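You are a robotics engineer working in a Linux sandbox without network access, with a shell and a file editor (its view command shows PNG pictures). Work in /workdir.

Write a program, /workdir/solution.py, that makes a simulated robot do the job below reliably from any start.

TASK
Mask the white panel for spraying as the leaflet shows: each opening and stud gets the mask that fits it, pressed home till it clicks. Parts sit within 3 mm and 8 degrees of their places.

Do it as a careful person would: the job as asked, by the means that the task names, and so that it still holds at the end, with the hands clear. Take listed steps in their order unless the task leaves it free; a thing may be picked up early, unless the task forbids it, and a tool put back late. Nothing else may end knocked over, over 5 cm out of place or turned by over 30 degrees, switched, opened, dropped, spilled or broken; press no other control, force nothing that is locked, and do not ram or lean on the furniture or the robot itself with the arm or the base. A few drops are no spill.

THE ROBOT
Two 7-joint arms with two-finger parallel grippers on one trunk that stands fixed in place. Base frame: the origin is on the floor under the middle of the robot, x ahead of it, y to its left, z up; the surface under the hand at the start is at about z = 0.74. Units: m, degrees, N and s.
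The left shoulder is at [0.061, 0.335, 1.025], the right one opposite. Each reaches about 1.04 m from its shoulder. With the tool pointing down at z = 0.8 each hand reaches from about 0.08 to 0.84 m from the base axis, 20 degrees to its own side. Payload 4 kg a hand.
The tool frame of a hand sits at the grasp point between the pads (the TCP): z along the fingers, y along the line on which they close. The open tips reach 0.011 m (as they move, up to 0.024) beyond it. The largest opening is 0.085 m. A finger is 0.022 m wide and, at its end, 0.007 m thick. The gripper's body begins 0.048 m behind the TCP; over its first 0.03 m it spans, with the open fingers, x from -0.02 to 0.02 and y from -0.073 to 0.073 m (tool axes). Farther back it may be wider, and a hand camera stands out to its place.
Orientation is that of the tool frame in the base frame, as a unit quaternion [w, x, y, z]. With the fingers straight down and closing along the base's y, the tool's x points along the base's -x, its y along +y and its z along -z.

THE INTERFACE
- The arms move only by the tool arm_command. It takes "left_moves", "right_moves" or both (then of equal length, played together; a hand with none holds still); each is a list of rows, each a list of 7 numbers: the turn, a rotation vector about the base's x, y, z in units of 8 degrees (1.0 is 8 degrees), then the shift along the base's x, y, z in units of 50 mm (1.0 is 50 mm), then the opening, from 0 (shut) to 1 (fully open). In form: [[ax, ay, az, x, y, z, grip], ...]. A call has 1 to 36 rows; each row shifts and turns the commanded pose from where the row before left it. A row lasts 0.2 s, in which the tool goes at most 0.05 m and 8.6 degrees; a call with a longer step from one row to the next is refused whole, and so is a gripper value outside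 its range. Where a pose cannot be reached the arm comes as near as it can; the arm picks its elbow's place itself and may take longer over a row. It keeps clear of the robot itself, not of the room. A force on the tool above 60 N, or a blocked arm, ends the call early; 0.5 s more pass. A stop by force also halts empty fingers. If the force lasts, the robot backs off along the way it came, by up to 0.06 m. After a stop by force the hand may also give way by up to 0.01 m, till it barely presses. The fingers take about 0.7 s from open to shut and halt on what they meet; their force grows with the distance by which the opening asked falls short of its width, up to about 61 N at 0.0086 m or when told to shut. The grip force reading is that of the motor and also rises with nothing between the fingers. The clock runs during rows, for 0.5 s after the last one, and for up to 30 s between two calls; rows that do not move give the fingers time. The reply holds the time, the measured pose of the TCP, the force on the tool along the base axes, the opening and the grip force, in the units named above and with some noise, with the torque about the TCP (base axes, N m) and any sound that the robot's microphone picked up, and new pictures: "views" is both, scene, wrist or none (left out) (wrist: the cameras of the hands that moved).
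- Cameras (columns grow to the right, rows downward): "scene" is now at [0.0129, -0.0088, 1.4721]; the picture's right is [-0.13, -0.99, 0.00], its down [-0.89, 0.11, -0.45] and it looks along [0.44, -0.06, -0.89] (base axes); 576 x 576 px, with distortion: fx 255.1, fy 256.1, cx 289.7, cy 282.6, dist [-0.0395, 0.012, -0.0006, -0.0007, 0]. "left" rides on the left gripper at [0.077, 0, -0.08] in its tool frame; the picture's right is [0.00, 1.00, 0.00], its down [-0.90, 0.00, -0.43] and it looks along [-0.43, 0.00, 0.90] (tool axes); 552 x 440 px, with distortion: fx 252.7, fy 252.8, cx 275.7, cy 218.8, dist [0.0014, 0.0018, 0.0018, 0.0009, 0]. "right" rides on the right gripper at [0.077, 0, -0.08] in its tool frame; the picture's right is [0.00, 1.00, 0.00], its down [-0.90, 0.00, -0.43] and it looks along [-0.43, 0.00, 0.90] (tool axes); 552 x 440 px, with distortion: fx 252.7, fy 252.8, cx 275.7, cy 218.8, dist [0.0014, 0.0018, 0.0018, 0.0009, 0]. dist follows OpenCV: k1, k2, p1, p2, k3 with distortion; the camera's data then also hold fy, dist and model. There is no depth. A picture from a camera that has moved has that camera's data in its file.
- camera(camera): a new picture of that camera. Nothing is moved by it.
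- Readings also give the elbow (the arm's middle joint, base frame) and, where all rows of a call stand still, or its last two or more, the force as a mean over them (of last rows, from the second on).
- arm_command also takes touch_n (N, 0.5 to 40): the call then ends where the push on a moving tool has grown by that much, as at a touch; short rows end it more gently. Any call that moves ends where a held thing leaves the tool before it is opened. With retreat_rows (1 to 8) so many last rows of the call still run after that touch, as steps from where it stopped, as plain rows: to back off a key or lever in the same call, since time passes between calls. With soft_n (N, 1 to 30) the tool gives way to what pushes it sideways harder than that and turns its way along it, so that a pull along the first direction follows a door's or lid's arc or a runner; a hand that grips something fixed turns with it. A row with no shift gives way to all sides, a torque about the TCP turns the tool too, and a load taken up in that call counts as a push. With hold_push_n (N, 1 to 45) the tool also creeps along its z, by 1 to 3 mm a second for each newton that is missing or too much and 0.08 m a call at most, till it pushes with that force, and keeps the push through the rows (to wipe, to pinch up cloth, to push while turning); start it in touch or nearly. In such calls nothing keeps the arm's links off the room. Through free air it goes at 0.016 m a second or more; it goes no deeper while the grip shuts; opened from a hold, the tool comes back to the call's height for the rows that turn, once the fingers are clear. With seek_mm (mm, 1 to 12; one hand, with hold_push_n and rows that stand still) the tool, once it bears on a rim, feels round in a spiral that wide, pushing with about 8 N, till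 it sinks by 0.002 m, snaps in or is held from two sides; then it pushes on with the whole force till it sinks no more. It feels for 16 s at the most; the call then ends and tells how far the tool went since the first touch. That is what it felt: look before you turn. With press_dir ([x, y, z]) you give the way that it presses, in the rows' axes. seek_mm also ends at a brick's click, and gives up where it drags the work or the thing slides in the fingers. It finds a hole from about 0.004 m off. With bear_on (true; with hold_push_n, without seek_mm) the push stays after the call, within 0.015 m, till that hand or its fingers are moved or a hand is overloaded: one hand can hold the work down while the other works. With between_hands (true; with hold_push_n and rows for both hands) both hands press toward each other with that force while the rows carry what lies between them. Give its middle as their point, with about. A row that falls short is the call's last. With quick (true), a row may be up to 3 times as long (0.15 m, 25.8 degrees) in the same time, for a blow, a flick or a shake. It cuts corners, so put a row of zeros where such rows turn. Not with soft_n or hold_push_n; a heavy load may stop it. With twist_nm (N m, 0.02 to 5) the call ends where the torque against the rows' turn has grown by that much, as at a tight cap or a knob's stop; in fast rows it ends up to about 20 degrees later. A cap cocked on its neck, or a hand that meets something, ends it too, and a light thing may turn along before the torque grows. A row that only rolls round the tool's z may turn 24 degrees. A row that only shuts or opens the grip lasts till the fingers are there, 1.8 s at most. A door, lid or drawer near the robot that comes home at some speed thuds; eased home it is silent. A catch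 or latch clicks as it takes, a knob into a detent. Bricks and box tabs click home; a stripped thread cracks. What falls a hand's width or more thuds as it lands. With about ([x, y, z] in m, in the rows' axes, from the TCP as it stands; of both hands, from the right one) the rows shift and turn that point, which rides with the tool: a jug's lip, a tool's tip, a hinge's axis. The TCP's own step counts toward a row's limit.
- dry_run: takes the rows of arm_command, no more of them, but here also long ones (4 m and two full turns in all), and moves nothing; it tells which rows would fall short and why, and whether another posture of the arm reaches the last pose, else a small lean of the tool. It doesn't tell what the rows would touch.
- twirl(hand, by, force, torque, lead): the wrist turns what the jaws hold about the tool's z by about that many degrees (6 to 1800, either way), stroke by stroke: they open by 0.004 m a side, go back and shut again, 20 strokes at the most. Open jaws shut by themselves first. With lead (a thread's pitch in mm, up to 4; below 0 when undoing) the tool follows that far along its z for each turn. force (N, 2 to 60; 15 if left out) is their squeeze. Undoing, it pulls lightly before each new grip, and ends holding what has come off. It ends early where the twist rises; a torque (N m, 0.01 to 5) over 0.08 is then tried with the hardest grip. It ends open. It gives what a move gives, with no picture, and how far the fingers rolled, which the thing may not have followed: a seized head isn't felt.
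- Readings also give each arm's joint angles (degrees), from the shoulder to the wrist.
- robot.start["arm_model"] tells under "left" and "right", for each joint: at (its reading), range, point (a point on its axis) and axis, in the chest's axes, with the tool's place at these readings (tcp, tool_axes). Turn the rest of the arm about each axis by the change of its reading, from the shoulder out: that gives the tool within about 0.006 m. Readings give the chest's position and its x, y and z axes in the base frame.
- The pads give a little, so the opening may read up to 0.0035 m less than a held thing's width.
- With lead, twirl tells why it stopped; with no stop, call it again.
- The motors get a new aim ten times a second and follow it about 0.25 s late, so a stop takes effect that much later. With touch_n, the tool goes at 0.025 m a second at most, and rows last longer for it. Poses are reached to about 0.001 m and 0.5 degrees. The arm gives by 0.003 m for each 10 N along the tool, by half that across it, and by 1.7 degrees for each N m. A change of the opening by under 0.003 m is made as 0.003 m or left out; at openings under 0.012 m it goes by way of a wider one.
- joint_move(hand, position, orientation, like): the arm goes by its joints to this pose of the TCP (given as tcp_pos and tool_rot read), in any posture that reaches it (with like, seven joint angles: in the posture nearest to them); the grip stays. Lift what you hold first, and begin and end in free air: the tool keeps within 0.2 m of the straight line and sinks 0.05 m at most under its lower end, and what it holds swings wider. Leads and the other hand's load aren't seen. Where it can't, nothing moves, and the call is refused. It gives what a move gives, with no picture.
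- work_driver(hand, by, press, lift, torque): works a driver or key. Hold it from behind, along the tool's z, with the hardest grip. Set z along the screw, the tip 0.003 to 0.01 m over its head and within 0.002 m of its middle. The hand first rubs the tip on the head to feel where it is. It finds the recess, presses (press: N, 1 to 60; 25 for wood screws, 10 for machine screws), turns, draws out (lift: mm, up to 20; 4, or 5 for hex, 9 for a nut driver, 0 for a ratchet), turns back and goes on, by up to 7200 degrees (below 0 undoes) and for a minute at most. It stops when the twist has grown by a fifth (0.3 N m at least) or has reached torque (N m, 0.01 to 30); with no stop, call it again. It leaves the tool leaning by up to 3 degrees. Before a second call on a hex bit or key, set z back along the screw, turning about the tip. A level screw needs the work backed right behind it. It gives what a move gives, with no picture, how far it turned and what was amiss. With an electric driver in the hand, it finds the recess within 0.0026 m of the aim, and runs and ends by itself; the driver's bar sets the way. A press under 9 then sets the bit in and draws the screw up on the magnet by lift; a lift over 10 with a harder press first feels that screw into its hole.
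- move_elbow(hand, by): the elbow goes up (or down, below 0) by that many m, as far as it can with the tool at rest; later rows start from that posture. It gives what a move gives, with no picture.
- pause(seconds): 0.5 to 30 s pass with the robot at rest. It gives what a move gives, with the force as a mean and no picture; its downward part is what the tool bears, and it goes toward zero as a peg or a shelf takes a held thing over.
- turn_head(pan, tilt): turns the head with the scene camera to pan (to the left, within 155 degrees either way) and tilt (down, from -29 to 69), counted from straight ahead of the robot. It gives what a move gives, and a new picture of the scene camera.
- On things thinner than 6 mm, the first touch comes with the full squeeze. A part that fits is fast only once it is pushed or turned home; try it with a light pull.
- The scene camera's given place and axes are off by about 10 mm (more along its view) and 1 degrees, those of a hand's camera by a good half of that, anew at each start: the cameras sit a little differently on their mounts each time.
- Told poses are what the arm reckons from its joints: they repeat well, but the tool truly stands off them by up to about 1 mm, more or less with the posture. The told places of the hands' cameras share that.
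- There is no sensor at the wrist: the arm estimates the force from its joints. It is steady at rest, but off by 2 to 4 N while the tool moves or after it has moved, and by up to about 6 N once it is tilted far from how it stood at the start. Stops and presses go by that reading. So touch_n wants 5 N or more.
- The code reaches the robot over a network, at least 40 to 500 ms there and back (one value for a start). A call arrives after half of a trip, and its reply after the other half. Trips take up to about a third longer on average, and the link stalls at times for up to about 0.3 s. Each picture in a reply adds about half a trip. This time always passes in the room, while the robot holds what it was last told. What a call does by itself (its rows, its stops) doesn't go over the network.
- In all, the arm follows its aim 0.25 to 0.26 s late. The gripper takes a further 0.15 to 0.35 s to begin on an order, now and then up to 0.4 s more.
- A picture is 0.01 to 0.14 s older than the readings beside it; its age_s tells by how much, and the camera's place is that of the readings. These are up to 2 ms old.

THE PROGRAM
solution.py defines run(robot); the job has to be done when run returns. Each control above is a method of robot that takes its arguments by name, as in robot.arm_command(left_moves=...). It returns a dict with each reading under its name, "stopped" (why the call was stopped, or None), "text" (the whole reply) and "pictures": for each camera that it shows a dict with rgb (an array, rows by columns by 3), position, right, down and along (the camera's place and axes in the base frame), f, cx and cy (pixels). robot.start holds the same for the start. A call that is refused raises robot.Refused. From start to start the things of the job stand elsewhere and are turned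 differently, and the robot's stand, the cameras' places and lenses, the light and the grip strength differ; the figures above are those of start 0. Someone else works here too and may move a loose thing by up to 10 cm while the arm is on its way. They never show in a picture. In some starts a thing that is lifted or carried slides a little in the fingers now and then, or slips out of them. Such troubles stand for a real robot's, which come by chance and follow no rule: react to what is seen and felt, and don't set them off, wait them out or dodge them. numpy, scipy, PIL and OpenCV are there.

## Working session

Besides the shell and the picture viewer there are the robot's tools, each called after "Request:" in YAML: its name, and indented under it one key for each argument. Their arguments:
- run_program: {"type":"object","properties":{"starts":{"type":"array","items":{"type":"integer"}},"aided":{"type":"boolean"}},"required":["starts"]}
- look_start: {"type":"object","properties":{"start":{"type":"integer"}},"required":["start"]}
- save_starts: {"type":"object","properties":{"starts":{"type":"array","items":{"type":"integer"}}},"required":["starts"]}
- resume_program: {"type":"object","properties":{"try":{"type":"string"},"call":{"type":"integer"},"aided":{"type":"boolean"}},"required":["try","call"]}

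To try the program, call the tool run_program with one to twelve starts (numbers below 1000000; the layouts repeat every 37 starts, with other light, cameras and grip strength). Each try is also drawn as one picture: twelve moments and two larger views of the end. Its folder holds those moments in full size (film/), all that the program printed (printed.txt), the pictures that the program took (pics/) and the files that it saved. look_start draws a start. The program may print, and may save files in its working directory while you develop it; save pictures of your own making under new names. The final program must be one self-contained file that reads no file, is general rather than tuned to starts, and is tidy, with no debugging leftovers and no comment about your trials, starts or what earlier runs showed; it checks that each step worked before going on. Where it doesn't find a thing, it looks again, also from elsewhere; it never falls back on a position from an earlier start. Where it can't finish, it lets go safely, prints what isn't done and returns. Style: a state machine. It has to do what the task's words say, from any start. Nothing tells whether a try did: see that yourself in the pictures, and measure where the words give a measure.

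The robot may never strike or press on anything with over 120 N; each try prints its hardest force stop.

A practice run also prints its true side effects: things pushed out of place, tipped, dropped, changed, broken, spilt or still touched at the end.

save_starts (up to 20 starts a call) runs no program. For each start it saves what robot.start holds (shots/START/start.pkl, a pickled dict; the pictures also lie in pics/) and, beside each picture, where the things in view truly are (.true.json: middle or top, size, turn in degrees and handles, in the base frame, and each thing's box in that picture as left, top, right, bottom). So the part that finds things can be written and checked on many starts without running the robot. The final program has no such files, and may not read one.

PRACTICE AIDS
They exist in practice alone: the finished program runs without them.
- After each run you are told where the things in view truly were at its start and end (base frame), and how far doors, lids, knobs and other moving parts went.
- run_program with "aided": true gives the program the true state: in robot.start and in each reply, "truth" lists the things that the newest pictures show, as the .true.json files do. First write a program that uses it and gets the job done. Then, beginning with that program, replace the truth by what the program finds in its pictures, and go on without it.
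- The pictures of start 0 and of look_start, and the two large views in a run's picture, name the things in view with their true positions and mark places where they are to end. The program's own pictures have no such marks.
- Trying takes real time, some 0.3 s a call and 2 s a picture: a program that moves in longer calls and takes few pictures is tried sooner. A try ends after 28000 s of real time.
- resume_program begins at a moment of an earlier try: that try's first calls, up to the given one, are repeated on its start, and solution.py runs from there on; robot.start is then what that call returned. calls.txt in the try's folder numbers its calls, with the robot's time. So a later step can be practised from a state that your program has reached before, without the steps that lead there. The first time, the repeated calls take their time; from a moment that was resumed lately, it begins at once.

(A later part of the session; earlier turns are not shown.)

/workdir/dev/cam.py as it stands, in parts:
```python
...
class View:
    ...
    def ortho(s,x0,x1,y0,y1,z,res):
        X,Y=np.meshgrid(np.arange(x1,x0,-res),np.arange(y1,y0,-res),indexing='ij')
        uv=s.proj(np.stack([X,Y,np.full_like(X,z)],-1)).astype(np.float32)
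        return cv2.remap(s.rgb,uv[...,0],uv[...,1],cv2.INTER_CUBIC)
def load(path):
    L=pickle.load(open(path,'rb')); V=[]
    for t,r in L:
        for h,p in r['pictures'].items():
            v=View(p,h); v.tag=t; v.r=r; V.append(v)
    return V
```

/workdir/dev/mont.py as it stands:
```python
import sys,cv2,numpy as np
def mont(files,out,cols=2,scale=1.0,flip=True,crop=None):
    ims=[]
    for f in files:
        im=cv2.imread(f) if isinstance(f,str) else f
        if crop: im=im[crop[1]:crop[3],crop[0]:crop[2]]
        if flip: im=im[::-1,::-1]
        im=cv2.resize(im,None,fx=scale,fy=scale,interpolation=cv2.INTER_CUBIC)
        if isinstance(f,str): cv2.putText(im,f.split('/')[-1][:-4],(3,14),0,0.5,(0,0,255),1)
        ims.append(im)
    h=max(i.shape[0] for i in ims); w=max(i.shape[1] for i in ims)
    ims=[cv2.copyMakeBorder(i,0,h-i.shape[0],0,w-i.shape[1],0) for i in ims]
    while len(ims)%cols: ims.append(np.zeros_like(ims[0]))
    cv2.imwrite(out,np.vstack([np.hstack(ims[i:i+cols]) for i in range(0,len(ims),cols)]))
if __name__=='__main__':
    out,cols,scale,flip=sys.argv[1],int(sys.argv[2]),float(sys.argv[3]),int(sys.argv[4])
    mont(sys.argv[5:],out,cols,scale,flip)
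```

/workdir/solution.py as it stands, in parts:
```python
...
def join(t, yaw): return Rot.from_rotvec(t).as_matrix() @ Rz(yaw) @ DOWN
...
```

View /workdir/pics/m1.png

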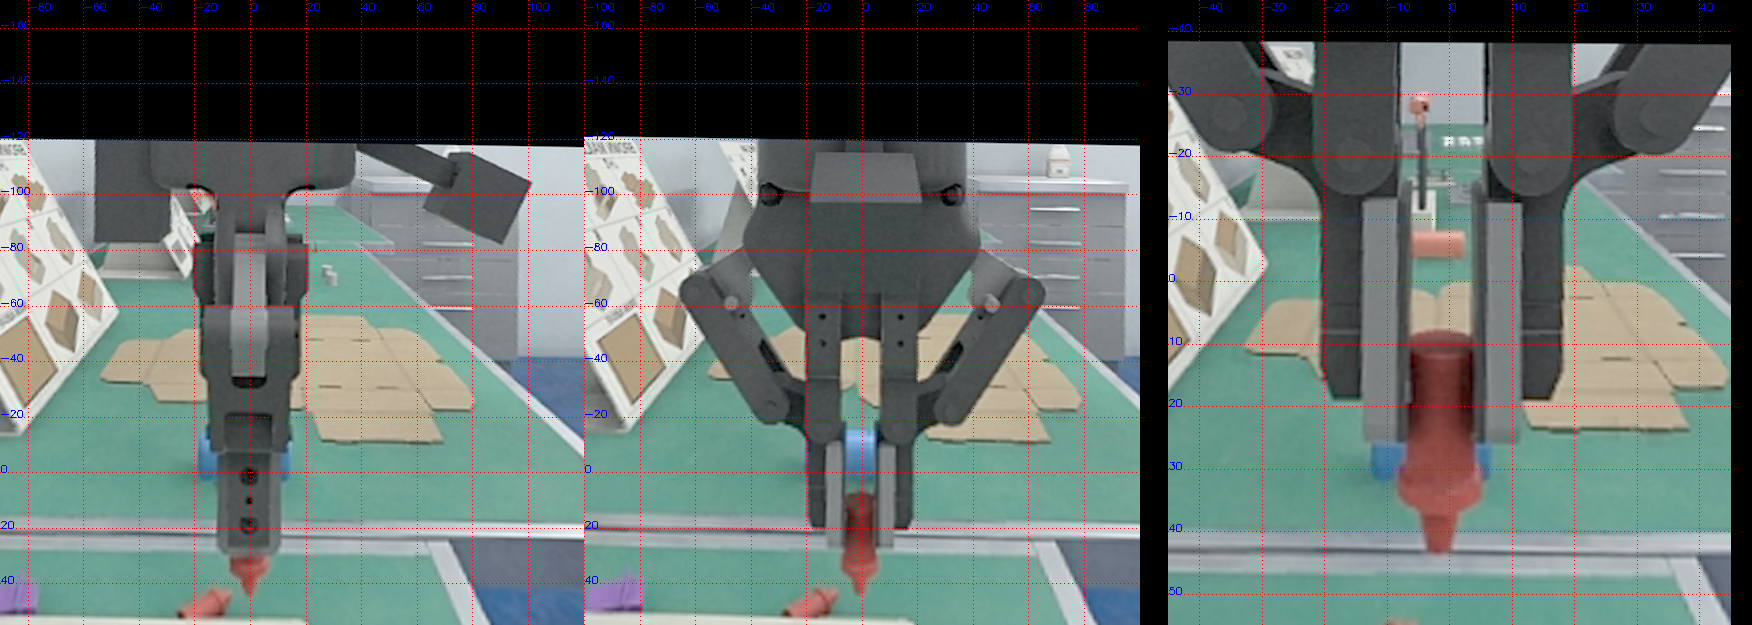

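View /workdir/pics/m2.png

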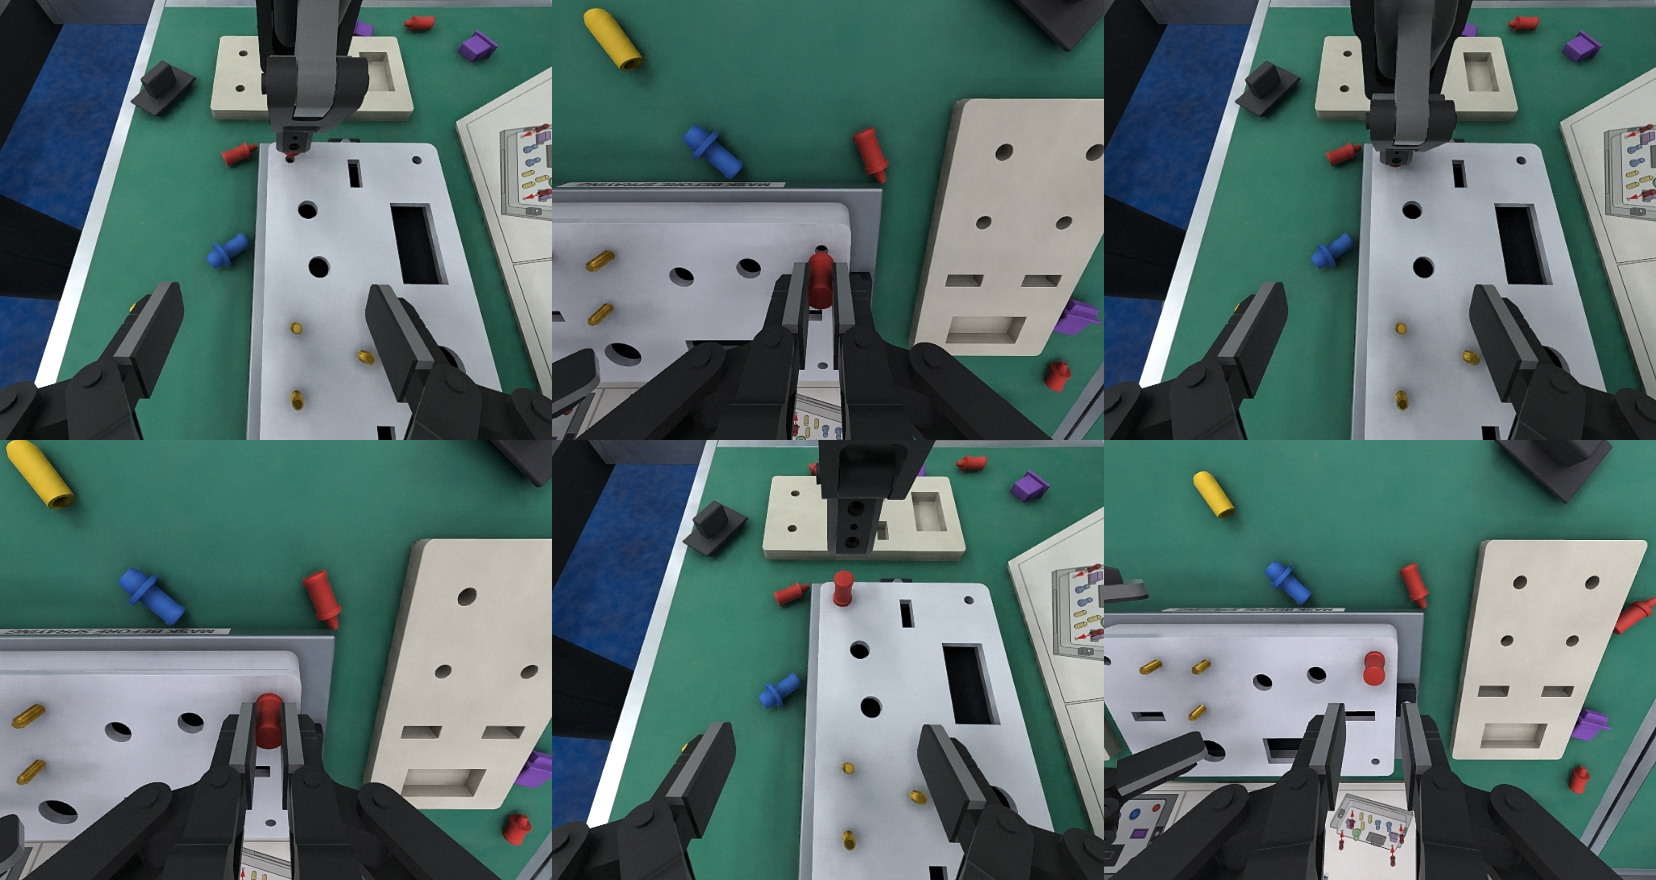

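```bash
mkdir -p /workdir/src && cd /workdir && cat > src/a_geometry.py <<'EOF'
import itertools

import cv2
import numpy as np
from scipy.ndimage import gaussian_filter1d, map_coordinates
from scipy.spatial.transform import Rotation

MM = 1e-3
X, Y, Z = np.eye(3)
TABLE_Z = 0.74


# ---------------------------------------------------------------- rigid motions

def norm(v):
    return float(np.linalg.norm(v))


def unit(v):
    return np.asarray(v, float) / norm(v)


def spin(rotvec):
    return cv2.Rodrigues(np.asarray(rotvec, float))[0]


def turn(axis, degrees):
    return spin(unit(axis) * np.radians(degrees))


def rotvec(R):
    return Rotation.from_matrix(R).as_rotvec()


def angle(a, b):
    return float(np.degrees(np.arccos(np.clip(unit(a) @ unit(b), -1, 1))))


def swing(a, b):
    """The shortest rotation that takes direction a to direction b."""
    axis = np.cross(a, b)
    if norm(axis) < 1e-9:
        axis = np.cross(a, X if abs(unit(a)[0]) < 0.9 else Y)
    return turn(axis, angle(a, b))


def axes(z, x):
    """The orientation with this z axis and an x axis as near to x as can be."""
    z = unit(z)
    x = unit(x - z * (x @ z))
    return np.column_stack([x, np.cross(z, x), z])


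def pose(R=np.eye(3), p=(0, 0, 0)):
    T = np.eye(4)
    T[:3, :3], T[:3, 3] = R, p
    return T


def inverse(T):
    return pose(T[:3, :3].T, -T[:3, :3].T @ T[:3, 3])


def carry(T, points):
    return np.asarray(points, float) @ T[:3, :3].T + T[:3, 3]


def shifted(T, offset):
    return pose(T[:3, :3], T[:3, 3] + offset)


def nudge(step):
    """A small motion from three shifts and a rotation vector."""
    return pose(spin(step[3:6]), step[:3])


def flat_pose(x, y, z, yaw):
    return pose(spin(Z * yaw), (x, y, z))


def gap(A, B):
    """Distance (m) and angle (degrees) between two poses."""
    return norm(A[:3, 3] - B[:3, 3]), float(np.degrees(norm(rotvec(A[:3, :3] @ B[:3, :3].T))))


def gauss_newton(residual, x, rounds, step=2e-5):
    """Minimises the squares of residual(x); a step that doesn't help is halved."""
    r = residual(x)
    for _ in range(rounds):
        J = np.column_stack([(residual(x + step * e) - r) / step for e in np.eye(len(x))])
        dx = -np.linalg.solve(J.T @ J + 1e-3 * np.eye(len(x)), J.T @ r)
        for _ in range(4):
            trial = residual(x + dx)
            if trial @ trial < r @ r:
                break
            dx = dx / 2
        else:
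            break
        x, r = x + dx, trial
        if norm(dx) < 5e-5:
            break
    return x


def soften(r, scale):
    """Residuals whose squares grow only slowly beyond scale."""
    return np.sign(r) * scale * np.sqrt(np.log1p((r / scale) ** 2))
EOF
cat > dev/panel0.py <<'EOF'
import sys,pickle,json; sys.path.insert(0,'dev'); sys.path.insert(0,'src')
from a_geometry import *
from cam import View
from mont import mont
np.set_printoptions(suppress=True,precision=4,linewidth=150)
def template(yaw,res=2):
    u=np.arange(90,-90.1,-res/2); w=np.arange(130,-130.1,-res/2); U,W=np.meshgrid(u,w,indexing='ij')
    c,s=np.cos(yaw),np.sin(yaw); x,y=c*U+s*W,-s*U+c*W
    t=np.where((abs(x)<65)&(abs(y)<110),1,0.4)
    for a,b,r in ((48,94,3.7),(48,-94,3.7),(-48,94,3.7),(-48,-94,3.7),(36,-44,12),(-30,12,7),(-36,52,7)): t[np.hypot(x-a,y-b)<r]=0
    for a,b,p,q in ((36,30,14,28),(0,82,4.4,12),(0,-82,4.4,12)): t[(abs(x-a)<p)&(abs(y-b)<q)]=0
    return cv2.GaussianBlur(t.astype(np.float32),(0,0),1.5)[::2,::2]
ims=[]
for s in range(20):
    st=pickle.load(open(f'shots/{s}/start.pkl','rb')); out=[]
    tr={}
    for c in ['scene','left','right']:
        for t in json.load(open(f'shots/{s}/pics/000_{c}.true.json'))['things']: tr[t['name']]=t
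    for h in ('left','right'):
        v=View(st['pictures'][h],h); o=v.ortho(0.35,0.95,-0.45,0.45,0.782,0.002)[...,2].astype(np.float32)
        best=max(((*cv2.minMaxLoc(cv2.matchTemplate(o,template(np.radians(y)),cv2.TM_CCOEFF_NORMED))[1::2],y) for y in range(-12,13,2)))
        out.append((round(best[0],2),round(0.95-(best[1][1]+45)*0.002,3),round(0.45-(best[1][0]+65)*0.002,3),best[2]))
    b=max(out)
    print(s,out,[(n,np.array(tr[n]['centre'][:2])-b[1:3],tr[n]['yaw']) for n in ('leaflet','retaining ring','sample cover') if n in tr])
EOF
python3 dev/panel0.py | sed 's/array//g'
```

```text
0 [(0.69, 0.61, -0.098, 0), (0.9, 0.622, -0.1, 0)] [('retaining ring', ([-0.082, -0.41 ]), 90.0), ('sample cover', ([-0.087,  0.46 ]), 0.0)]
1 [(0.81, 0.608, 0.008, 0), (0.76, 0.62, 0.002, 2)] [('leaflet', ([0.212, 0.062]), -93.0), ('sample cover', ([-0.073,  0.452]), 0.0)]
2 [(0.84, 0.58, -0.112, 0), (0.88, 0.576, -0.098, 0)] [('leaflet', ([ 0.213, -0.047]), -90.0), ('sample cover', ([-0.091,  0.458]), 0.0)]
3 [(0.87, 0.582, 0.05, 0), (0.89, 0.572, 0.056, 0)] [('leaflet', ([0.209, 0.002]), -91.0), ('retaining ring', ([-0.082, -0.416]), 90.0), ('sample cover', ([-0.087,  0.454]), 0.0)]
4 [(0.41, 0.63, -0.216, 12), (0.42, 0.722, -0.058, 0)] [('retaining ring', ([-0.082, -0.402]), 90.0)]
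5 [(0.88, 0.57, -0.006, 0), (0.84, 0.568, 0.002, 0)] [('leaflet', ([0.214, 0.006]), -90.0), ('retaining ring', ([-0.08 , -0.404]), 90.0), ('sample cover', ([-0.085,  0.466]), 0.0)]
6 [(0.85, 0.576, 0.006, 0), (0.88, 0.572, 0.0, 0)] [('leaflet', ([0.212, 0.   ]), -90.0), ('retaining ring', ([-0.082, -0.41 ]), 90.0)]
7 [(0.83, 0.618, -0.004, 0), (0.79, 0.622, 0.0, 0)] [('retaining ring', ([-0.078, -0.406]), 90.0), ('sample cover', ([-0.083,  0.464]), 0.0)]
8 [(0.69, 0.616, 0.008, 0), (0.84, 0.616, -0.002, 0)] [('leaflet', ([ 0.205, -0.015]), -90.0), ('retaining ring', ([-0.076, -0.408]), 90.0)]
9 [(0.77, 0.55, -0.048, 0), (0.83, 0.574, -0.048, 0)] [('leaflet', ([ 0.202, -0.019]), -90.0), ('retaining ring', ([-0.084, -0.412]), 90.0), ('sample cover', ([-0.089,  0.458]), 0.0)]
10 [(0.87, 0.568, -0.104, 0), (0.82, 0.574, -0.094, 0)] [('retaining ring', ([-0.078, -0.406]), 90.0), ('sample cover', ([-0.083,  0.464]), 0.0)]
11 [(0.82, 0.62, 0.012, 0), (0.67, 0.618, -0.008, 2)] [('leaflet', ([ 0.198, -0.035]), -89.0), ('retaining ring', ([-0.08 , -0.422]), 90.0), ('sample cover', ([-0.085,  0.448]), 0.0)]
12 [(0.85, 0.626, 0.096, 0), (0.81, 0.624, 0.09, 0)] [('leaflet', ([0.21 , 0.012]), -91.0), ('retaining ring', ([-0.086, -0.406]), 90.0)]
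13 [(0.87, 0.566, -0.046, 0), (0.86, 0.574, -0.046, 0)] [('retaining ring', ([-0.076, -0.414]), 90.0), ('sample cover', ([-0.081,  0.456]), 0.0)]
14 [(0.82, 0.63, -0.114, 0), (0.77, 0.62, -0.106, 0)] [('retaining ring', ([-0.09 , -0.396]), 90.0)]
15 [(0.54, 0.656, -0.104, 8), (0.69, 0.678, -0.108, 0)] [('retaining ring', ([-0.088, -0.402]), 90.0), ('sample cover', ([-0.093,  0.468]), 0.0)]
16 [(0.43, 0.698, 0.0, -10), (0.42, 0.72, -0.008, 0)] [('retaining ring', ([-0.058, -0.41 ]), 90.0), ('sample cover', ([-0.063,  0.46 ]), 0.0)]
17 [(0.8, 0.58, 0.082, 2), (0.76, 0.576, 0.11, 0)] [('sample cover', ([-0.095,  0.478]), 0.0)]
18 [(0.69, 0.628, -0.008, 0), (0.83, 0.622, -0.006, 0)] [('retaining ring', ([-0.082, -0.404]), 90.0)]
19 [(0.85, 0.572, -0.046, 0), (0.85, 0.572, -0.046, 0)] [('retaining ring', ([-0.082, -0.414]), 90.0), ('sample cover', ([-0.087,  0.456]), 0.0)]
```

```bash
cd /workdir && cat > src/c_camera.py <<'EOF'


# ---------------------------------------------------------------- cameras

class View:
    """One picture with its camera: x to the right, y down, z along the view."""

    def __init__(self, picture, hand):
        self.hand = hand
        self.rgb = np.asarray(picture['rgb'])
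        u, _, vt = np.linalg.svd(np.array([picture['right'], picture['down'], picture['along']]).T)
        self.told = pose(u @ vt, picture['position'])
        self.focal = np.array([picture['f'], picture.get('fy', picture['f'])])
        self.centre = np.array([picture['cx'], picture['cy']])
        self.dist = np.array(picture.get('dist', [0] * 5), float)
        self.size = np.array(self.rgb.shape[1::-1])
        self.tool, self.opening = hand.pose, hand.opening
        self.local = np.eye(4)
        self.classes = None

    @property
    def camera(self):
        return self.told @ self.hand.mount_error @ self.local

    @property
    def eye(self):
        return self.camera[:3, 3]

    def project(self, points, camera=None):
        camera = self.camera if camera is None else camera
        q = (np.asarray(points, float) - camera[:3, 3]) @ camera[:3, :3]
        depth = np.maximum(q[..., 2], 1e-3)
        x, y = np.clip(q[..., 0] / depth, -2, 2), np.clip(q[..., 1] / depth, -2, 2)
        k1, k2, p1, p2, k3 = self.dist
        r2 = x * x + y * y
        k = 1 + r2 * (k1 + r2 * (k2 + r2 * k3))
        bent = [x * k + 2 * p1 * x * y + p2 * (r2 + 2 * x * x), y * k + p1 * (r2 + 2 * y * y) + 2 * p2 * x * y]
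        return np.stack(bent, -1) * self.focal + self.centre

    def rays(self, pixels):
        K = np.array([[self.focal[0], 0, self.centre[0]], [0, self.focal[1], self.centre[1]], [0, 0, 1]])
        flat = cv2.undistortPoints(np.asarray(pixels, float).reshape(-1, 1, 2), K, self.dist)[:, 0]
        rays = np.column_stack([flat, np.ones(len(flat))]) @ self.camera[:3, :3].T
        return rays / np.linalg.norm(rays, axis=1)[:, None]

    def on_level(self, pixels, z):
        rays = self.rays(pixels)
        return self.eye + rays * ((z - self.eye[2]) / np.minimum(rays[:, 2], -1e-3))[:, None]

    def inside(self, pixels, border=0):
        return np.all((pixels >= border) & (pixels <= self.size - 1 - border), axis=-1)

    def sample(self, image, points):
        """The image's values where a grid of points in the room shows."""
        uv = self.project(points).astype(np.float32)
        return cv2.remap(image, uv[..., 0], uv[..., 1], cv2.INTER_LINEAR)


def level_grid(xs, ys, z):
    gx, gy = np.meshgrid(xs, ys, indexing='ij')
    return np.stack([gx, gy, np.full_like(gx, z)], -1)
EOF
cat > src/d_panel.py <<'EOF'


# ---------------------------------------------------------------- the panel

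PANEL_TOP = TABLE_Z + 42 * MM
PANEL_HALF = (65, 110)
ROUND_HOLES = ((48, 94, 3.7), (48, -94, 3.7), (-48, 94, 3.7), (-48, -94, 3.7),
               (36, -44, 12), (-30, 12, 7), (-36, 52, 7))
SQUARE_HOLES = ((36, 30, 14, 28), (0, 82, 4.4, 12.1), (0, -82, 4.4, 12.1))
EDGE_BLEED = 0.15


def panel_edges():
    """Points on the edges of the panel's top, and normals that lead off the white."""
    points, normals = [], []
    for x, y, r in ROUND_HOLES:
        a = np.linspace(0, 2 * np.pi, int(10 + 2 * r), endpoint=False)
        ring = np.column_stack([np.cos(a), np.sin(a)])
        points.append((x, y) + r * ring)
        normals.append(-ring)
    for x, y, hx, hy, outward in [hole + (-1,) for hole in SQUARE_HOLES] + [(0, 0) + PANEL_HALF + (1,)]:
        for n, reach, length in (((1, 0), hx, hy), ((-1, 0), hx, hy), ((0, 1), hy, hx), ((0, -1), hy, hx)):
            n = np.array(n, float)
            span = length - (12 if outward > 0 else 2)
            along = np.linspace(-span, span, int(3 + length / 4))[:, None] * n[::-1]
            points.append((x, y) + n * reach + along)
            normals.append(np.tile(outward * n, (len(along), 1)))
    points, normals = np.vstack(points), np.vstack(normals)
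    flat = np.zeros((len(points), 1))
    return np.hstack([(points + EDGE_BLEED * normals) * MM, flat]), np.hstack([normals, flat])


EDGE_POINTS, EDGE_NORMALS = panel_edges()


def panel_template(yaw):
    grid = level_grid(np.arange(-90.0, 91), np.arange(-130.0, 131), 0) @ spin(Z * yaw)
    x, y = grid[..., 0], grid[..., 1]
    shade = np.where((abs(x) < PANEL_HALF[0]) & (abs(y) < PANEL_HALF[1]), 1, 0.4)
    for a, b, r in ROUND_HOLES:
        shade[np.hypot(x - a, y - b) < r] = 0
    for a, b, hx, hy in SQUARE_HOLES:
        shade[(abs(x - a) < hx) & (abs(y - b) < hy)] = 0
    return cv2.GaussianBlur(shade.astype(np.float32), (0, 0), 1.5)[::2, ::2]


def spot_panel(view):
    """How well the panel's drawing matches somewhere in the view, and the rough pose there."""
    xs, ys = np.arange(0.28, 1.0, 2 * MM), np.arange(-0.5, 0.5, 2 * MM)
    top = view.sample(view.rgb[..., 2].astype(np.float32), level_grid(xs, ys, PANEL_TOP))
    best = (0, None)
    for yaw in np.radians(np.arange(-20, 21, 2)):
        template = panel_template(yaw)
        _, score, _, (col, row) = cv2.minMaxLoc(cv2.matchTemplate(top, template, cv2.TM_CCOEFF_NORMED))
        if score > best[0]:
            x, y = xs[row + template.shape[0] // 2], ys[col + template.shape[1] // 2]
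            best = (score, flat_pose(x, y, PANEL_TOP, yaw))
    return best


def trace_edges(view, panel, reach, hidden=None):
    """Finds the panel's edges within reach pixels: their model points, pixels and pixel normals."""
    points, normals = carry(panel, EDGE_POINTS), EDGE_NORMALS @ panel[:3, :3].T
    uv = view.project(points)
    tangent = view.project(points + 1e-4 * np.cross(Z, normals)) - uv
    across = tangent[:, ::-1] * (1, -1)
    across /= np.linalg.norm(across, axis=1)[:, None] + 1e-12
    across *= np.sign(((view.project(points + 1e-4 * normals) - uv) * across).sum(1))[:, None]
    steps = np.arange(-reach - 2, reach + 2.01, 0.25)
    line = uv[:, None] + across[:, None] * steps[None, :, None]
    good = view.inside(line, 1).all(1)
    if hidden is not None:
        good &= ~map_coordinates(hidden, [line[..., 1], line[..., 0]], order=0).any(1)
    if good.sum() < 20:
        return EDGE_POINTS[:0], uv[:0], across[:0]
    shade = map_coordinates(view.rgb.min(2).astype(float), [line[..., 1], line[..., 0]], order=1)
    white = np.percentile(shade[good, 0], 75)
    fall = -4 * gaussian_filter1d(shade, 2, axis=1, order=1)
    middle = fall[:, 1:-1]
    peaks = (middle > fall[:, :-2]) & (middle >= fall[:, 2:]) & (abs(steps[1:-1]) <= reach)
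    peaks &= middle > np.maximum(0.04 * white, 0.3 * middle.max(1, keepdims=True))
    good &= peaks.any(1) & (shade[:, 0] > 0.65 * white)
    k, i = peaks.argmax(1) + 1, np.arange(len(uv))
    a, b, c = fall[i, k - 1], fall[i, k], fall[i, k + 1]
    offset = steps[k] + 0.125 * (a - c) / np.minimum(a - 2 * b + c, -1e-9)
    return EDGE_POINTS[good], (uv + across * offset[:, None])[good], across[good]


def edge_errors(view, camera, panel, edges):
    points, pixels, across = edges
    return ((view.project(carry(panel, points), camera) - pixels) * across).sum(1)


def register(view, panel, slack, reaches, hidden=None):
    """Corrects this one view's camera by the panel's edges; returns the edges that agree."""
    for reach in reaches:
        edges = trace_edges(view, panel, reach, hidden)
        if len(edges[0]) < 20:
            return edges
        base = view.told @ view.hand.mount_error

        def residual(x):
            errors = edge_errors(view, base @ nudge(x), panel, edges)
            return np.concatenate([soften(errors, 0.15 * reach) / 0.5, x / slack])

        start = np.concatenate([view.local[:3, 3], rotvec(view.local[:3, :3])])
        view.local = nudge(gauss_newton(residual, start, 6))
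    agree = abs(edge_errors(view, view.camera, panel, edges)) < 0.8
    return tuple(part[agree] for part in edges)


def centre_on_panel(view, panel):
    """Turns a view's camera so that the panel shows where it is expected; False if it doesn't show."""
    score, seen = spot_panel(view)
    if score < 0.55 or gap(seen, panel)[0] > 0.04:
        return False
    view.local = inverse(view.camera) @ panel @ inverse(seen) @ view.camera @ view.local
    return True


ARM_SLACK = np.array([0.7, 0.7, 0.7, 3, 3, 3]) * MM
MOUNT_SLACK = np.array([8, 8, 8, 20, 20, 20]) * MM


def calibrate(views, panel, hands):
    """Finds how the cameras sit on their hands, and the panel's exact pose, from several views."""
    traced = []
    for view in views:
        view.local = np.eye(4)
        if centre_on_panel(view, panel):
            edges = register(view, panel, 2 * MOUNT_SLACK, (5, 3, 2, 1.5))
            if len(edges[0]) >= 100:
                traced.append((view, edges, view.camera))
        view.local = np.eye(4)
    weights = []
    for view, edges, camera in traced:
        errors = edge_errors(view, camera, panel, edges)
        J = np.column_stack([edge_errors(view, camera @ nudge(1e-5 * e), panel, edges) - errors for e in np.eye(6)])
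        doubt = np.linalg.inv(J.T @ J / 1e-10) + np.diag(ARM_SLACK ** 2)
        weights.append(np.linalg.cholesky(np.linalg.inv(doubt)).T)

    def unpack(x):
        mounts = {hand: nudge(x[6 * i:6 * i + 6]) for i, hand in enumerate(hands)}
        return mounts, panel @ flat_pose(*x[-4:])

    def residual(x):
        mounts, moved = unpack(x)
        out = [x[:-4] / np.tile(MOUNT_SLACK, len(hands)), [(moved[2, 3] - PANEL_TOP) / (1.5 * MM)]]
        for (view, _, camera), weight in zip(traced, weights):
            miss = inverse(moved @ inverse(panel) @ camera) @ view.told @ mounts[view.hand]
            out.append(weight @ np.concatenate([miss[:3, 3], rotvec(miss[:3, :3])]))
        return np.concatenate(out)

    mounts, moved = unpack(gauss_newton(residual, np.zeros(6 * len(hands) + 4), 10))
    for hand in hands:
        hand.mount_error = mounts[hand]
    return moved, [view for view, _, _ in traced]
EOF
cat > src/b_arms.py <<'EOF'


# ---------------------------------------------------------------- grippers and arms

FULL_OPENING = 0.085
CAMERA_SEAT = np.array([0.077, 0, -0.08])
FINGERS_DOWN = np.diag([-1.0, 1.0, -1.0])
UPPER_ARM, FOREARM, WRIST_TO_TCP = 0.4207, 0.3144, 0.3095
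LONGEST_REACH = 0.722
JOINT_LIMITS = np.array([175, 126, 175, 145, 175, 117, 175.0])
PAD_HALF_WIDTH, PAD_LENGTH = 11 * MM, 37.5 * MM


def tip_depth(opening):
    """How far the finger tips reach beyond the TCP; they swing on a parallel linkage."""
    swung = 0.037 - (FULL_OPENING - opening) / 2
    return np.sqrt(0.0575 ** 2 - swung ** 2) - 0.033


def hand_boxes(opening):
    """The hand as boxes (low corner, high corner) in the tool frame, from the pads backwards."""
    y, tip = opening / 2 / MM, tip_depth(opening) / MM
    finger = [(-11, y, tip - 37.5, 11, y + 7, tip),
              (-8, y + 7, tip - 36, 8, y + 13.5, tip - 6),
              (-16, y, tip - 46, 16, y + 16, tip - 32),
              (-18, y, tip - 62, 18, max(y + 34, 48), tip - 42)]
    boxes = []
    for x0, y0, z0, x1, y1, z1 in finger:
        boxes += [(x0, y0, z0, x1, y1, z1), (x0, -y1, z0, x1, -y0, z1)]
    span = min(73, 65 + y / 4)
    boxes += [(-20, -span, -80, 20, span, -45), (-22, -44, -102, 22, 44, -80),
              (62, -21, -118, 101, 21, -82), (-56, -20, -128, -28, 20, -83),
              (-38, -38, -240, 38, 38, -100), (-48, -48, -350, 48, 48, -240)]
    return np.array(boxes).reshape(-1, 2, 3) * MM


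def box_skin(box, spacing):
    """Points on the faces of a box."""
    ticks = [np.linspace(lo, hi, int(np.ceil((hi - lo) / spacing)) + 1) for lo, hi in box.T]
    grid = np.stack(np.meshgrid(*ticks, indexing='ij'), -1).reshape(-1, 3)
    return grid[((grid == box[0]) | (grid == box[1])).any(1)]


def hand_skin(opening, fine=False):
    spacings = ([3.7, 3.7, 5.4, 5.4] if fine else [11] * 4) + [12] * 2 + [18] * 6 + [30] * 2
    return np.vstack([box_skin(box, s * MM) for box, s in zip(hand_boxes(opening), spacings)])


def box_distance(points, boxes):
    """The least distance from any of the points to any of the boxes."""
    outside = np.maximum(np.maximum(boxes[:, 0] - points[:, None], points[:, None] - boxes[:, 1]), 0)
    return float(np.sqrt((outside ** 2).sum(-1).min()))


def lean_and_yaw(R):
    """Splits a tool orientation into its lean (a rotation vector) and its turn about the vertical."""
    lean = swing(-Z, R[:, 2])
    camera_side = -(lean.T @ R)[:, 0]
    return rotvec(lean), float(np.arctan2(camera_side[1], camera_side[0]))


def blend(A, B, winding=0):
    """Tool poses from A (left out) to B in steps that one row can take."""
    (lean0, yaw0), (lean1, yaw1) = lean_and_yaw(A[:3, :3]), lean_and_yaw(B[:3, :3])
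    yaw = (yaw1 - yaw0 + np.pi) % (2 * np.pi) - np.pi + 2 * np.pi * winding
    count = max(1, int(np.ceil(max(gap(A, B)[0] / 0.045, np.hypot(yaw, norm(lean1 - lean0)) / np.radians(8)))))
    return [pose(spin(lean0 + u * (lean1 - lean0)) @ spin(Z * (yaw0 + u * yaw)) @ FINGERS_DOWN,
                 A[:3, 3] + u * (B[:3, 3] - A[:3, 3])) for u in np.arange(1, count + 1) / count]


def line(A, B, stride):
    """Tool poses from A (left out) straight to B, at most stride m and 8 degrees apart."""
    distance, degrees = gap(A, B)
    count = max(1, int(np.ceil(max(distance / stride, degrees / 8))))
    w = rotvec(B[:3, :3] @ A[:3, :3].T)
    return [pose(spin(u * w) @ A[:3, :3], A[:3, 3] + u * (B[:3, 3] - A[:3, 3]))
            for u in np.arange(1, count + 1) / count]


class Hand:
    """One arm: its readings, what it was told, what it holds, and its kinematics."""

    def __init__(self, name, reply):
        self.name = name
        self.side = 1 if name == 'left' else -1
        self.shoulder = np.array([0.06, 0.33 * self.side, 1.0247])
        self.mount_error = np.eye(4)
        self.load = None
        self.read(reply)
        self.aim, self.grip = self.pose, min(self.opening, FULL_OPENING)

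    def read(self, reply):
        w, x, y, z = reply[self.name + '_tool_rot']
        self.pose = pose(Rotation.from_quat([x, y, z, w]).as_matrix(), reply[self.name + '_tcp_pos'])
        self.opening = reply[self.name + '_opening']
        self.squeeze = reply[self.name + '_grasp_force']
        self.force = np.array(reply[self.name + '_contact_force'])
        self.joints = np.array(reply[self.name + '_joint angles'])

    def stretch(self, T):
        """From the shoulder to the wrist, with the tool at T."""
        return T[:3, 3] - WRIST_TO_TCP * T[:3, 2] - self.shoulder

    def pulled_in(self, T):
        stretch = self.stretch(T)
        if norm(stretch) <= LONGEST_REACH:
            return T
        level = stretch * (1, 1, 0)
        return shifted(T, level * (np.sqrt(LONGEST_REACH ** 2 - stretch[2] ** 2) / norm(level) - 1))

    def posture(self, T, swivel=20):
        """Joint angles with the tool at T and the elbow swung out by swivel degrees."""
        stretch = self.stretch(T)
        length = np.clip(norm(stretch), 0.15, UPPER_ARM + FOREARM - 1e-4)
        along = unit(stretch)
        up = unit(Z - along[2] * along)
        out = self.side * np.array([-along[1], along[0], 0]) / np.hypot(*along[:2])
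        foot = (UPPER_ARM ** 2 - FOREARM ** 2 + length ** 2) / (2 * length)
        s = np.radians(swivel)
        elbow = foot * along + np.sqrt(UPPER_ARM ** 2 - foot ** 2) * (np.cos(s) * up + np.sin(s) * out)
        frame, angles = np.eye(3), []
        for link in (elbow, length * along - elbow, T[:3, 2]):
            x, y, z = frame.T @ link
            roll, bend = np.arctan2(y, x), np.arctan2(np.hypot(x, y), z)
            frame = frame @ spin(Z * roll) @ spin(Y * bend)
            angles += [roll * self.side, bend]
        x, y, _ = frame.T @ -T[:3, 0]
        angles[0] *= -1
        return np.degrees(angles + [np.arctan2(y, x) * self.side])

    def strain(self, T):
        """0 for an easy pose, more near the arm's limits, infinite beyond them."""
        length = norm(self.stretch(T))
        if length > LONGEST_REACH:
            return np.inf
        joints = self.posture(T)
        room = JOINT_LIMITS - abs(joints)
        if room.min() < 4 or room[6] < 12 or joints[5] < 12:
            return np.inf
        return ((np.maximum(0, 1 - room / 30) ** 2).sum() + max(0, 1 - joints[5] / 30)
                + max(0, 1 - (LONGEST_REACH - length) / 0.03))

    def skin(self):
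        """Points on the hand and on what it holds, in the tool frame."""
        points = hand_skin(max(self.grip, self.opening))
        if self.load is None:
            return points
        return np.vstack([points, carry(self.load.pose, self.load.kind.outline)])
EOF
cat > src/h_rig.py <<'EOF'


# ---------------------------------------------------------------- commanding the arms

class Setback(Exception):
    """A step didn't work; the job goes on by recovering from it."""


class Rig:
    """Both arms behind the robot's interface: plays tracks of poses and finds safe routes."""

    def __init__(self, robot, bench):
        self.robot, self.bench = robot, bench
        self.hands = (Hand('left', robot.start), Hand('right', robot.start))
        self.heard, self.stopped = '', None

    def other(self, hand):
        return self.hands[hand is self.hands[0]]

    def absorb(self, reply):
        for hand in self.hands:
            hand.read(reply)
        self.heard += ' '.join(text for text in reply['text'].splitlines() if text.startswith('heard'))
        self.stopped = reply['stopped'] or ('out of reach' if 'out of reach' in reply['text'] else None)

    def play(self, tracks, rest=0, look=False, **options):
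        """Moves hands along their tracks, rests for some rows, and returns their views if asked."""
        tracks = {hand: self.in_rows(hand.aim, track) for hand, track in tracks.items()}
        length = max(1, max(map(len, tracks.values())) + rest)
        self.heard = ''
        for first in range(0, length, 36):
            last = min(first + 36, length)
            moves = {}
            for hand, track in tracks.items():
                moves[hand.name + '_moves'] = [self.row(hand, track[i] if i < len(track) else hand.aim)
                                               for i in range(first, last)]
            if look and last == length:
                options['views'] = 'wrist'
            reply = self.robot.arm_command(**moves, **options)
            self.absorb(reply)
            if self.stopped:
                for hand in tracks:
                    hand.aim = hand.pose
                return []
        return [View(reply['pictures'].get(hand.name) or self.picture(hand), hand) for hand in tracks if look]

    def picture(self, hand):
        return self.robot.camera(camera=hand.name)['pictures'][hand.name]

    @staticmethod
    def in_rows(start, track):
        steps = []
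        for T in track:
            steps += line(steps[-1] if steps else start, T, 0.049) if gap(steps[-1] if steps else start, T)[1] > 8.5 \
                or gap(steps[-1] if steps else start, T)[0] > 0.049 else [T]
        return steps

    @staticmethod
    def row(hand, T):
        turned = np.degrees(rotvec(T[:3, :3] @ hand.aim[:3, :3].T)) / 8
        shift = (T[:3, 3] - hand.aim[:3, 3]) / 0.05
        hand.aim = T
        return [*map(float, turned), *map(float, shift), float(np.clip(hand.grip / FULL_OPENING, 0, 1))]

    def set_grip(self, hand, opening):
        hand.grip = opening
        self.play({hand: []}, rest=2)

    @staticmethod
    def apart(hand, A, other, B):
        """The room between two hands with their tools at A and B."""
        points = carry(inverse(B) @ A, hand.skin())
        return box_distance(points, hand_boxes(max(other.grip, other.opening)))

    def route(self, hand, goal):
        """A track to the goal that stays within the joints' ranges and clear of the bench."""
        start, skin = hand.aim, hand.skin()
        height = max(start[2, 3], goal[2, 3])
        detours = [[]]
        for lift in (0, 0.04, 0.09, 0.15, 0.22):
            detours.append([shifted(T, Z * (height + lift - T[2, 3])) for T in (start, goal)])
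        detours += [[a, shifted(a, -0.12 * X), shifted(b, -0.12 * X), b] for a, b in detours[2:]]
        least = min(0, self.bench.headroom(carry(start, skin)), self.bench.headroom(carry(goal, skin))) - MM
        for detour in detours:
            stops = [start] + detour + [goal]
            middle = len(detour) // 2
            for winding in (0, 1, -1):
                track = []
                for i, (A, B) in enumerate(zip(stops, stops[1:])):
                    if gap(A, B) > (1e-5, 0) or i == middle:
                        track += [hand.pulled_in(T) for T in blend(A, B, winding if i == middle else 0)]
                if self.winds_well(hand, track):
                    halves = [(A + B) / 2 for A, B in zip([start] + track, track)]
                    if all(self.bench.headroom(carry(T, skin)) >= least for T in track + halves):
                        return track
                    break
        return None

    @staticmethod
    def winds_well(hand, track):
        """Whether the wrist's rolls add up along the track to those of its last pose."""
        rolls = np.array([hand.joints] + [hand.posture(T) for T in track])[:, [4, 6]].sum(1)
        steps = (np.diff(rolls) + 180) % 360 - 180
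        return abs(rolls[0] + steps.sum() - rolls[-1]) < 90

    def clear_together(self, tracks):
        """Whether the hands keep apart when these tracks are played at once."""
        a, b = self.hands
        tracks = [[hand.aim] + tracks.get(hand, []) for hand in self.hands]
        ends = [self.apart(a, tracks[0][i], b, tracks[1][i]) for i in (0, -1)]
        for i in range(max(map(len, tracks))):
            A, B = (track[min(i, len(track) - 1)] for track in tracks)
            if self.apart(a, A, b, B) < min(0.03, 0.8 * min(ends)):
                return False
        return True

    def travel(self, goals, look=False):
        """Takes hands to their goals, at once or one after the other; returns their views if asked."""
        tracks = {hand: self.route(hand, goal) for hand, goal in goals.items()}
        if any(track is None for track in tracks.values()):
            raise Setback('no clear way for the arm')
        timings = [tracks]
        if len(tracks) == 2:
            for share, (first, second) in itertools.product((0.5, 1), itertools.permutations(tracks)):
                wait = [second.aim] * int(share * len(tracks[first]))
                timings.append({**tracks, second: wait + tracks[second]})
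        tracks = next(filter(self.clear_together, timings), None)
        if tracks is None:
            raise Setback("the hands are in each other's way")
        views = self.play(tracks, rest=2, look=look)
        if self.stopped:
            raise Setback(self.stopped)
        return views
EOF
cat > dev/tmp_survey.py <<'EOF'

import pickle, time
class Bench0:
    def __init__(self): self.x = 0.66
    def headroom(self, P):
        h = np.maximum(TABLE_Z + 0.07, np.minimum(1.02, TABLE_Z + 1.5 * (P[:, 0] - self.x + 0.02)))
        return float((P[:, 2] - h).min())

def sighting(target, direction, distance, side, aim=0.1):
    look = -unit(direction)
    R = axes(look, np.asarray(side, float)) @ turn(Y, np.degrees(np.arctan(aim)))
    return pose(R, target + distance * unit(direction) - R @ CAMERA_SEAT)

def nearest_sighting(rig, hand, target, eye, yaw):
    best = (np.inf, None)
    back = unit((hand.shoulder - target) * (1, 1, 0))
    for pull, dyaw, aim in itertools.product((0, 0.04, 0.08, 0.12, 0.17, 0.23), (0, 15, -15, 30, -30), (0.1, 0.3, -0.1)):
        d = eye + pull * back - target
        T = sighting(target, d, norm(eye - target), turn(Z, (yaw + dyaw) * hand.side) @ -X, aim)
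        cost = hand.strain(T) + pull / 0.05 + abs(dyaw) / 30 + abs(aim - 0.1) * 3
        if cost < best[0] and rig.bench.headroom(carry(T, hand.skin())) > 0: best = (cost, T)
    return best[1]

def run(robot):
    t0 = time.time()
    rig = Rig(robot, Bench0()); L, R = rig.hands
    views = rig.travel({h: sighting(np.array([0.6, 0.17 * h.side, TABLE_Z]), [-0.42, 0, 1], 0.42, turn(Z, 5 * h.side) @ -X) for h in rig.hands}, look=True)
    score, panel = max((spot_panel(v) for v in views), key=lambda s: s[0])
    print(score, panel[:3, 3]); rig.bench.x = panel[0, 3] + 0.1
    def at(x, y, z): return carry(panel, [x, y, z])
    for tx, ty, ex, ey, ez, yaw in ((-0.1, 0.17, -0.14, 0.2, 0.27, 10), (0.14, 0.27, 0.0, 0.27, 0.32, 20), (0.02, 0.18, 0.03, 0.28, 0.27, 90), (-0.04, 0.15, 0.03, 0.2, 0.27, 160)):
        goals = {h: nearest_sighting(rig, h, at(tx, ty * h.side, -0.042), at(ex, ey * h.side, ez), yaw) for h in rig.hands}
        views += rig.travel(goals, look=True)
        print([(h.joints, np.round(h.posture(h.aim)), np.round(gap(h.aim, h.pose), 4)) for h in rig.hands])
    for h in rig.hands:
        o = rig.other(h)
        goals = {h: nearest_sighting(rig, h, at(0, 0, 0), at(-0.07, 0.04 * h.side, 0.17), 45), o: pose(turn(Z, 60 * o.side) @ FINGERS_DOWN, [0.42, 0.33 * o.side, 1.0])}
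        views += rig.travel(goals, look=True)[:1]
    print('real', time.time() - t0)
    t0 = time.time()
    panel, used = calibrate(views, panel, rig.hands)
    print(len(used), panel[:3, 3], 'cal', time.time() - t0)
    pickle.dump(dict(views=[dict(rgb=v.rgb, told=v.told, focal=v.focal, centre=v.centre, dist=v.dist, tool=v.tool, opening=v.opening, hand=v.hand.name) for v in views], truth=robot.start.get('truth')), open('survey.pkl', 'wb'))
EOF
cat src/a_geometry.py src/b_arms.py src/c_camera.py src/d_panel.py src/h_rig.py dev/tmp_survey.py > solution.py
```

```text
(no output)
```

Request:
run_program:
  starts: [4,0]

```text
start 4: the program ran to its end; ended at 19 s after 7 calls; force stops 0; side effects: none; picture: runs/008_start4/film.png
truly, at the start (base frame, m): window mask middle [0.555, 0.178, 0.755], turned -90.0 degrees; slot mask middle [0.631, -0.026, 0.748], turned -125.0 degrees; slot mask middle [0.732, 0.264, 0.748], turned -24.0 degrees; large masking plug middle [0.735, -0.373, 0.757], turned -75.0 degrees; medium masking plug middle [0.638, -0.355, 0.749], turned -117.0 degrees; medium masking plug middle [0.615, -0.137, 0.749], turned 176.0 degrees; masking cap middle [0.546, -0.328, 0.746], turned 157.0 degrees; masking cap middle [0.82, -0.301, 0.746], turned 84.0 degrees; masking cap middle [0.627, -0.077, 0.746], turned -105.0 degrees; small masking plug middle [0.53, 0.025, 0.747], turned 82.0 degrees; small masking plug middle [0.573, 0.095, 0.747], turned -103.0 degrees; small masking plug middle [0.573, -0.078, 0.747], turned -116.0 degrees; small masking plug middle [0.581, 0.049, 0.747], turned -12.0 degrees; retaining ring middle [0.64, -0.46, 0.748], turned 90.0 degrees; air cap middle [0.64, -0.54, 0.758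], turned -90.0 degrees
truly, at the end (base frame, m): window mask middle [0.555, 0.178, 0.755], turned -90.0 degrees; slot mask middle [0.631, -0.026, 0.748], turned -125.0 degrees; slot mask middle [0.732, 0.264, 0.748], turned -24.0 degrees; large masking plug middle [0.735, -0.373, 0.757], turned -75.0 degrees; medium masking plug middle [0.638, -0.355, 0.749], turned -117.0 degrees; medium masking plug middle [0.615, -0.137, 0.749], turned 176.0 degrees; masking cap middle [0.546, -0.328, 0.746], turned 157.0 degrees; masking cap middle [0.82, -0.301, 0.746], turned 84.0 degrees; masking cap middle [0.627, -0.077, 0.746], turned -105.0 degrees; small masking plug middle [0.53, 0.025, 0.747], turned 82.0 degrees; small masking plug middle [0.573, 0.095, 0.747], turned -103.0 degrees; small masking plug middle [0.573, -0.078, 0.747], turned -116.0 degrees; small masking plug middle [0.581, 0.049, 0.747], turned -12.0 degrees; leaflet middle [0.934, -0.05, 0.873], turned -90.0 degrees; brown mailer right inner wall middle [0.515, 0.494, 0.741], turned to 0.0 degrees (shut 90.0, open 0.0); sample cover middle [0.635, 0.41, 0.755], turned 0.0 degrees
truly, parts that move: brown mailer right inner wall turns from 90 (shut) to 0 (open) degrees: 0 at the start, 0 to 0 on the way, 0 at the end
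0.8652413487434387 [ 0.726 -0.056  0.782]
[(array([  4.3,  48. , -24.9,  50.6,  13.2,  80.5, 147. ]), array([  4.,  47., -25.,  51.,  13.,  81., 147.]), array([0.0006, 0.2747])), (array([-17.3,  52.4, -55.1,  55.8,  35.4,  83.8, 145. ]), array([ -8.,  45., -27.,  57.,  13.,  79., 157.]), array([0.0007, 0.2286]))]
[(array([ -0.2,  48.5, -20.6,  39.7,  17.1,  72.4, 145.3]), array([ -1.,  48., -24.,  40.,  20.,  73., 144.]), array([0.0003, 0.0893])), (array([-17.6,  52.9, -50.3,  40.6,  40.7,  76.1, 145.6]), array([-11.,  48., -25.,  42.,  18.,  72., 154.]), array([0.0006, 0.1924]))]
[(array([-13.5,  54.7, -20.5,  46.7,  -9.1,  76.3,  94.8]), array([-15.,  55., -24.,  47.,  -6.,  76.,  94.]), array([0.0004, 0.2332])), (array([-28.3,  62.7, -49.8,  39. ,  18.5,  84.4,  91.9]), array([-22.,  58., -23.,  39.,  -6.,  84., 101.]), array([0.0006, 0.3937]))]
[(array([  9.2,  46.9,  -1.1,  52.1, -13.5,  75.4,  12.1]), array([ -0.,  49., -25.,  52.,   6.,  75.,   2.]), array([0.0008, 0.2107])), (array([ -7.5,  56.2, -29.7,  34.7,  12.3,  98. ,  10.2]), array([ -6.,  55., -23.,  36.,   7.,  98.,  12.]), array([0.0009, 0.0849]))]
real 13.980774879455566
8 [ 0.72508381 -0.04923388  0.78313667] cal 1.6449110507965088

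start 0: the program ran to its end; ended at 22 s after 7 calls; force stops 0; side effects: none; picture: runs/008_start0/film.png
truly, at the start (base frame, m): window mask middle [0.461, 0.229, 0.755], turned -7.0 degrees; slot mask middle [0.573, 0.2, 0.748], turned 142.0 degrees; slot mask middle [0.462, -0.034, 0.748], turned 155.0 degrees; large masking plug middle [0.517, -0.2, 0.757], turned -166.0 degrees; medium masking plug middle [0.481, -0.298, 0.749], turned 148.0 degrees; medium masking plug middle [0.455, -0.448, 0.749], turned -46.0 degrees; masking cap middle [0.46, -0.358, 0.746], turned 169.0 degrees; masking cap middle [0.433, -0.228, 0.746], turned -61.0 degrees; masking cap middle [0.624, -0.272, 0.76], turned 42.0 degrees; small masking plug middle [0.461, 0.048, 0.747], turned -74.0 degrees; small masking plug middle [0.687, 0.24, 0.747], turned 166.0 degrees; small masking plug middle [0.498, -0.08, 0.747], turned 177.0 degrees; small masking plug middle [0.441, -0.134, 0.747], turned -179.0 degrees; sample cover middle [0.535, 0.36, 0.755], turned 0.0 degrees; retaining ring middle [0.54, -0.51, 0.748], turned 90.0 degrees
truly, at the end (base frame, m): window mask middle [0.461, 0.229, 0.755], turned -7.0 degrees; slot mask middle [0.573, 0.2, 0.748], turned 142.0 degrees; slot mask middle [0.462, -0.034, 0.748], turned 155.0 degrees; large masking plug middle [0.517, -0.2, 0.757], turned -166.0 degrees; medium masking plug middle [0.481, -0.298, 0.749], turned 148.0 degrees; medium masking plug middle [0.455, -0.448, 0.749], turned -46.0 degrees; masking cap middle [0.46, -0.358, 0.746], turned 169.0 degrees; masking cap middle [0.433, -0.228, 0.746], turned -61.0 degrees; masking cap middle [0.624, -0.272, 0.76], turned 42.0 degrees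; small masking plug middle [0.461, 0.048, 0.747], turned -74.0 degrees; small masking plug middle [0.687, 0.24, 0.747], turned 166.0 degrees; small masking plug middle [0.498, -0.08, 0.747], turned 177.0 degrees; small masking plug middle [0.441, -0.134, 0.747], turned -179.0 degrees; leaflet middle [0.823, -0.043, 0.873], turned -94.0 degrees; sample cover middle [0.535, 0.36, 0.755], turned 0.0 degrees; brown mailer right inner wall middle [0.415, 0.443, 0.741], turned to 0.0 degrees (shut 90.0, open 0.0)
truly, parts that move: brown mailer right inner wall turns from 90 (shut) to 0 (open) degrees: 0 at the start, 0 to 0 on the way, 0 at the end
0.8920502066612244 [ 0.62  -0.098  0.782]
[(array([  7.9,  34.8, -23.5,  75. ,   8.9,  68.3, 140. ]), array([  3.,  35., -32.,  76.,  14.,  69., 136.]), array([0.0006, 0.2474])), (array([-34.9,  42.8, -64.3,  82.3,  33.9,  74.3, 140.4]), array([-23.,  31., -36.,  84.,  12.,  68., 157.]), array([0.0006, 0.304 ]))]
[(array([  4.8,  40.6, -17.6,  51.8,  14.5,  73.5, 140.4]), array([  1.,  41., -27.,  53.,  22.,  74., 136.]), array([0.0007, 0.3283])), (array([-29.4,  47.9, -58.7,  54. ,  41.4,  78.7, 144.2]), array([-20.,  40., -28.,  55.,  16.,  73., 156.]), array([0.0009, 0.3082]))]
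[(array([ -7.2,  45.4, -12.4,  62.2, -15.3,  74.6,  92.3]), array([-13.,  47., -26.,  62.,  -5.,  74.,  86.]), array([0.0004, 0.1582])), (array([-36.3,  58.2, -51. ,  50.1,  18.2,  87.5,  90.4]), array([-29.,  52., -24.,  51.,  -4.,  87., 102.]), array([0.0007, 0.2966]))]
[(array([ 19.2,  38.6,   6.4,  65.3, -16.6,  80.9,   9.6]), array([  2.,  41., -28.,  65.,   5.,  80.,  -6.]), array([0.001 , 0.1782])), (array([-20.2,  39.5, -31.4,  69.4,   7.9,  81.6,  12.6]), array([-20.,  38., -30.,  70.,   6.,  82.,  13.]), array([0.001 , 0.0799]))]
real 14.2142174243927
7 [ 0.62433828 -0.0981236   0.78193299] cal 1.5640597343444824
```

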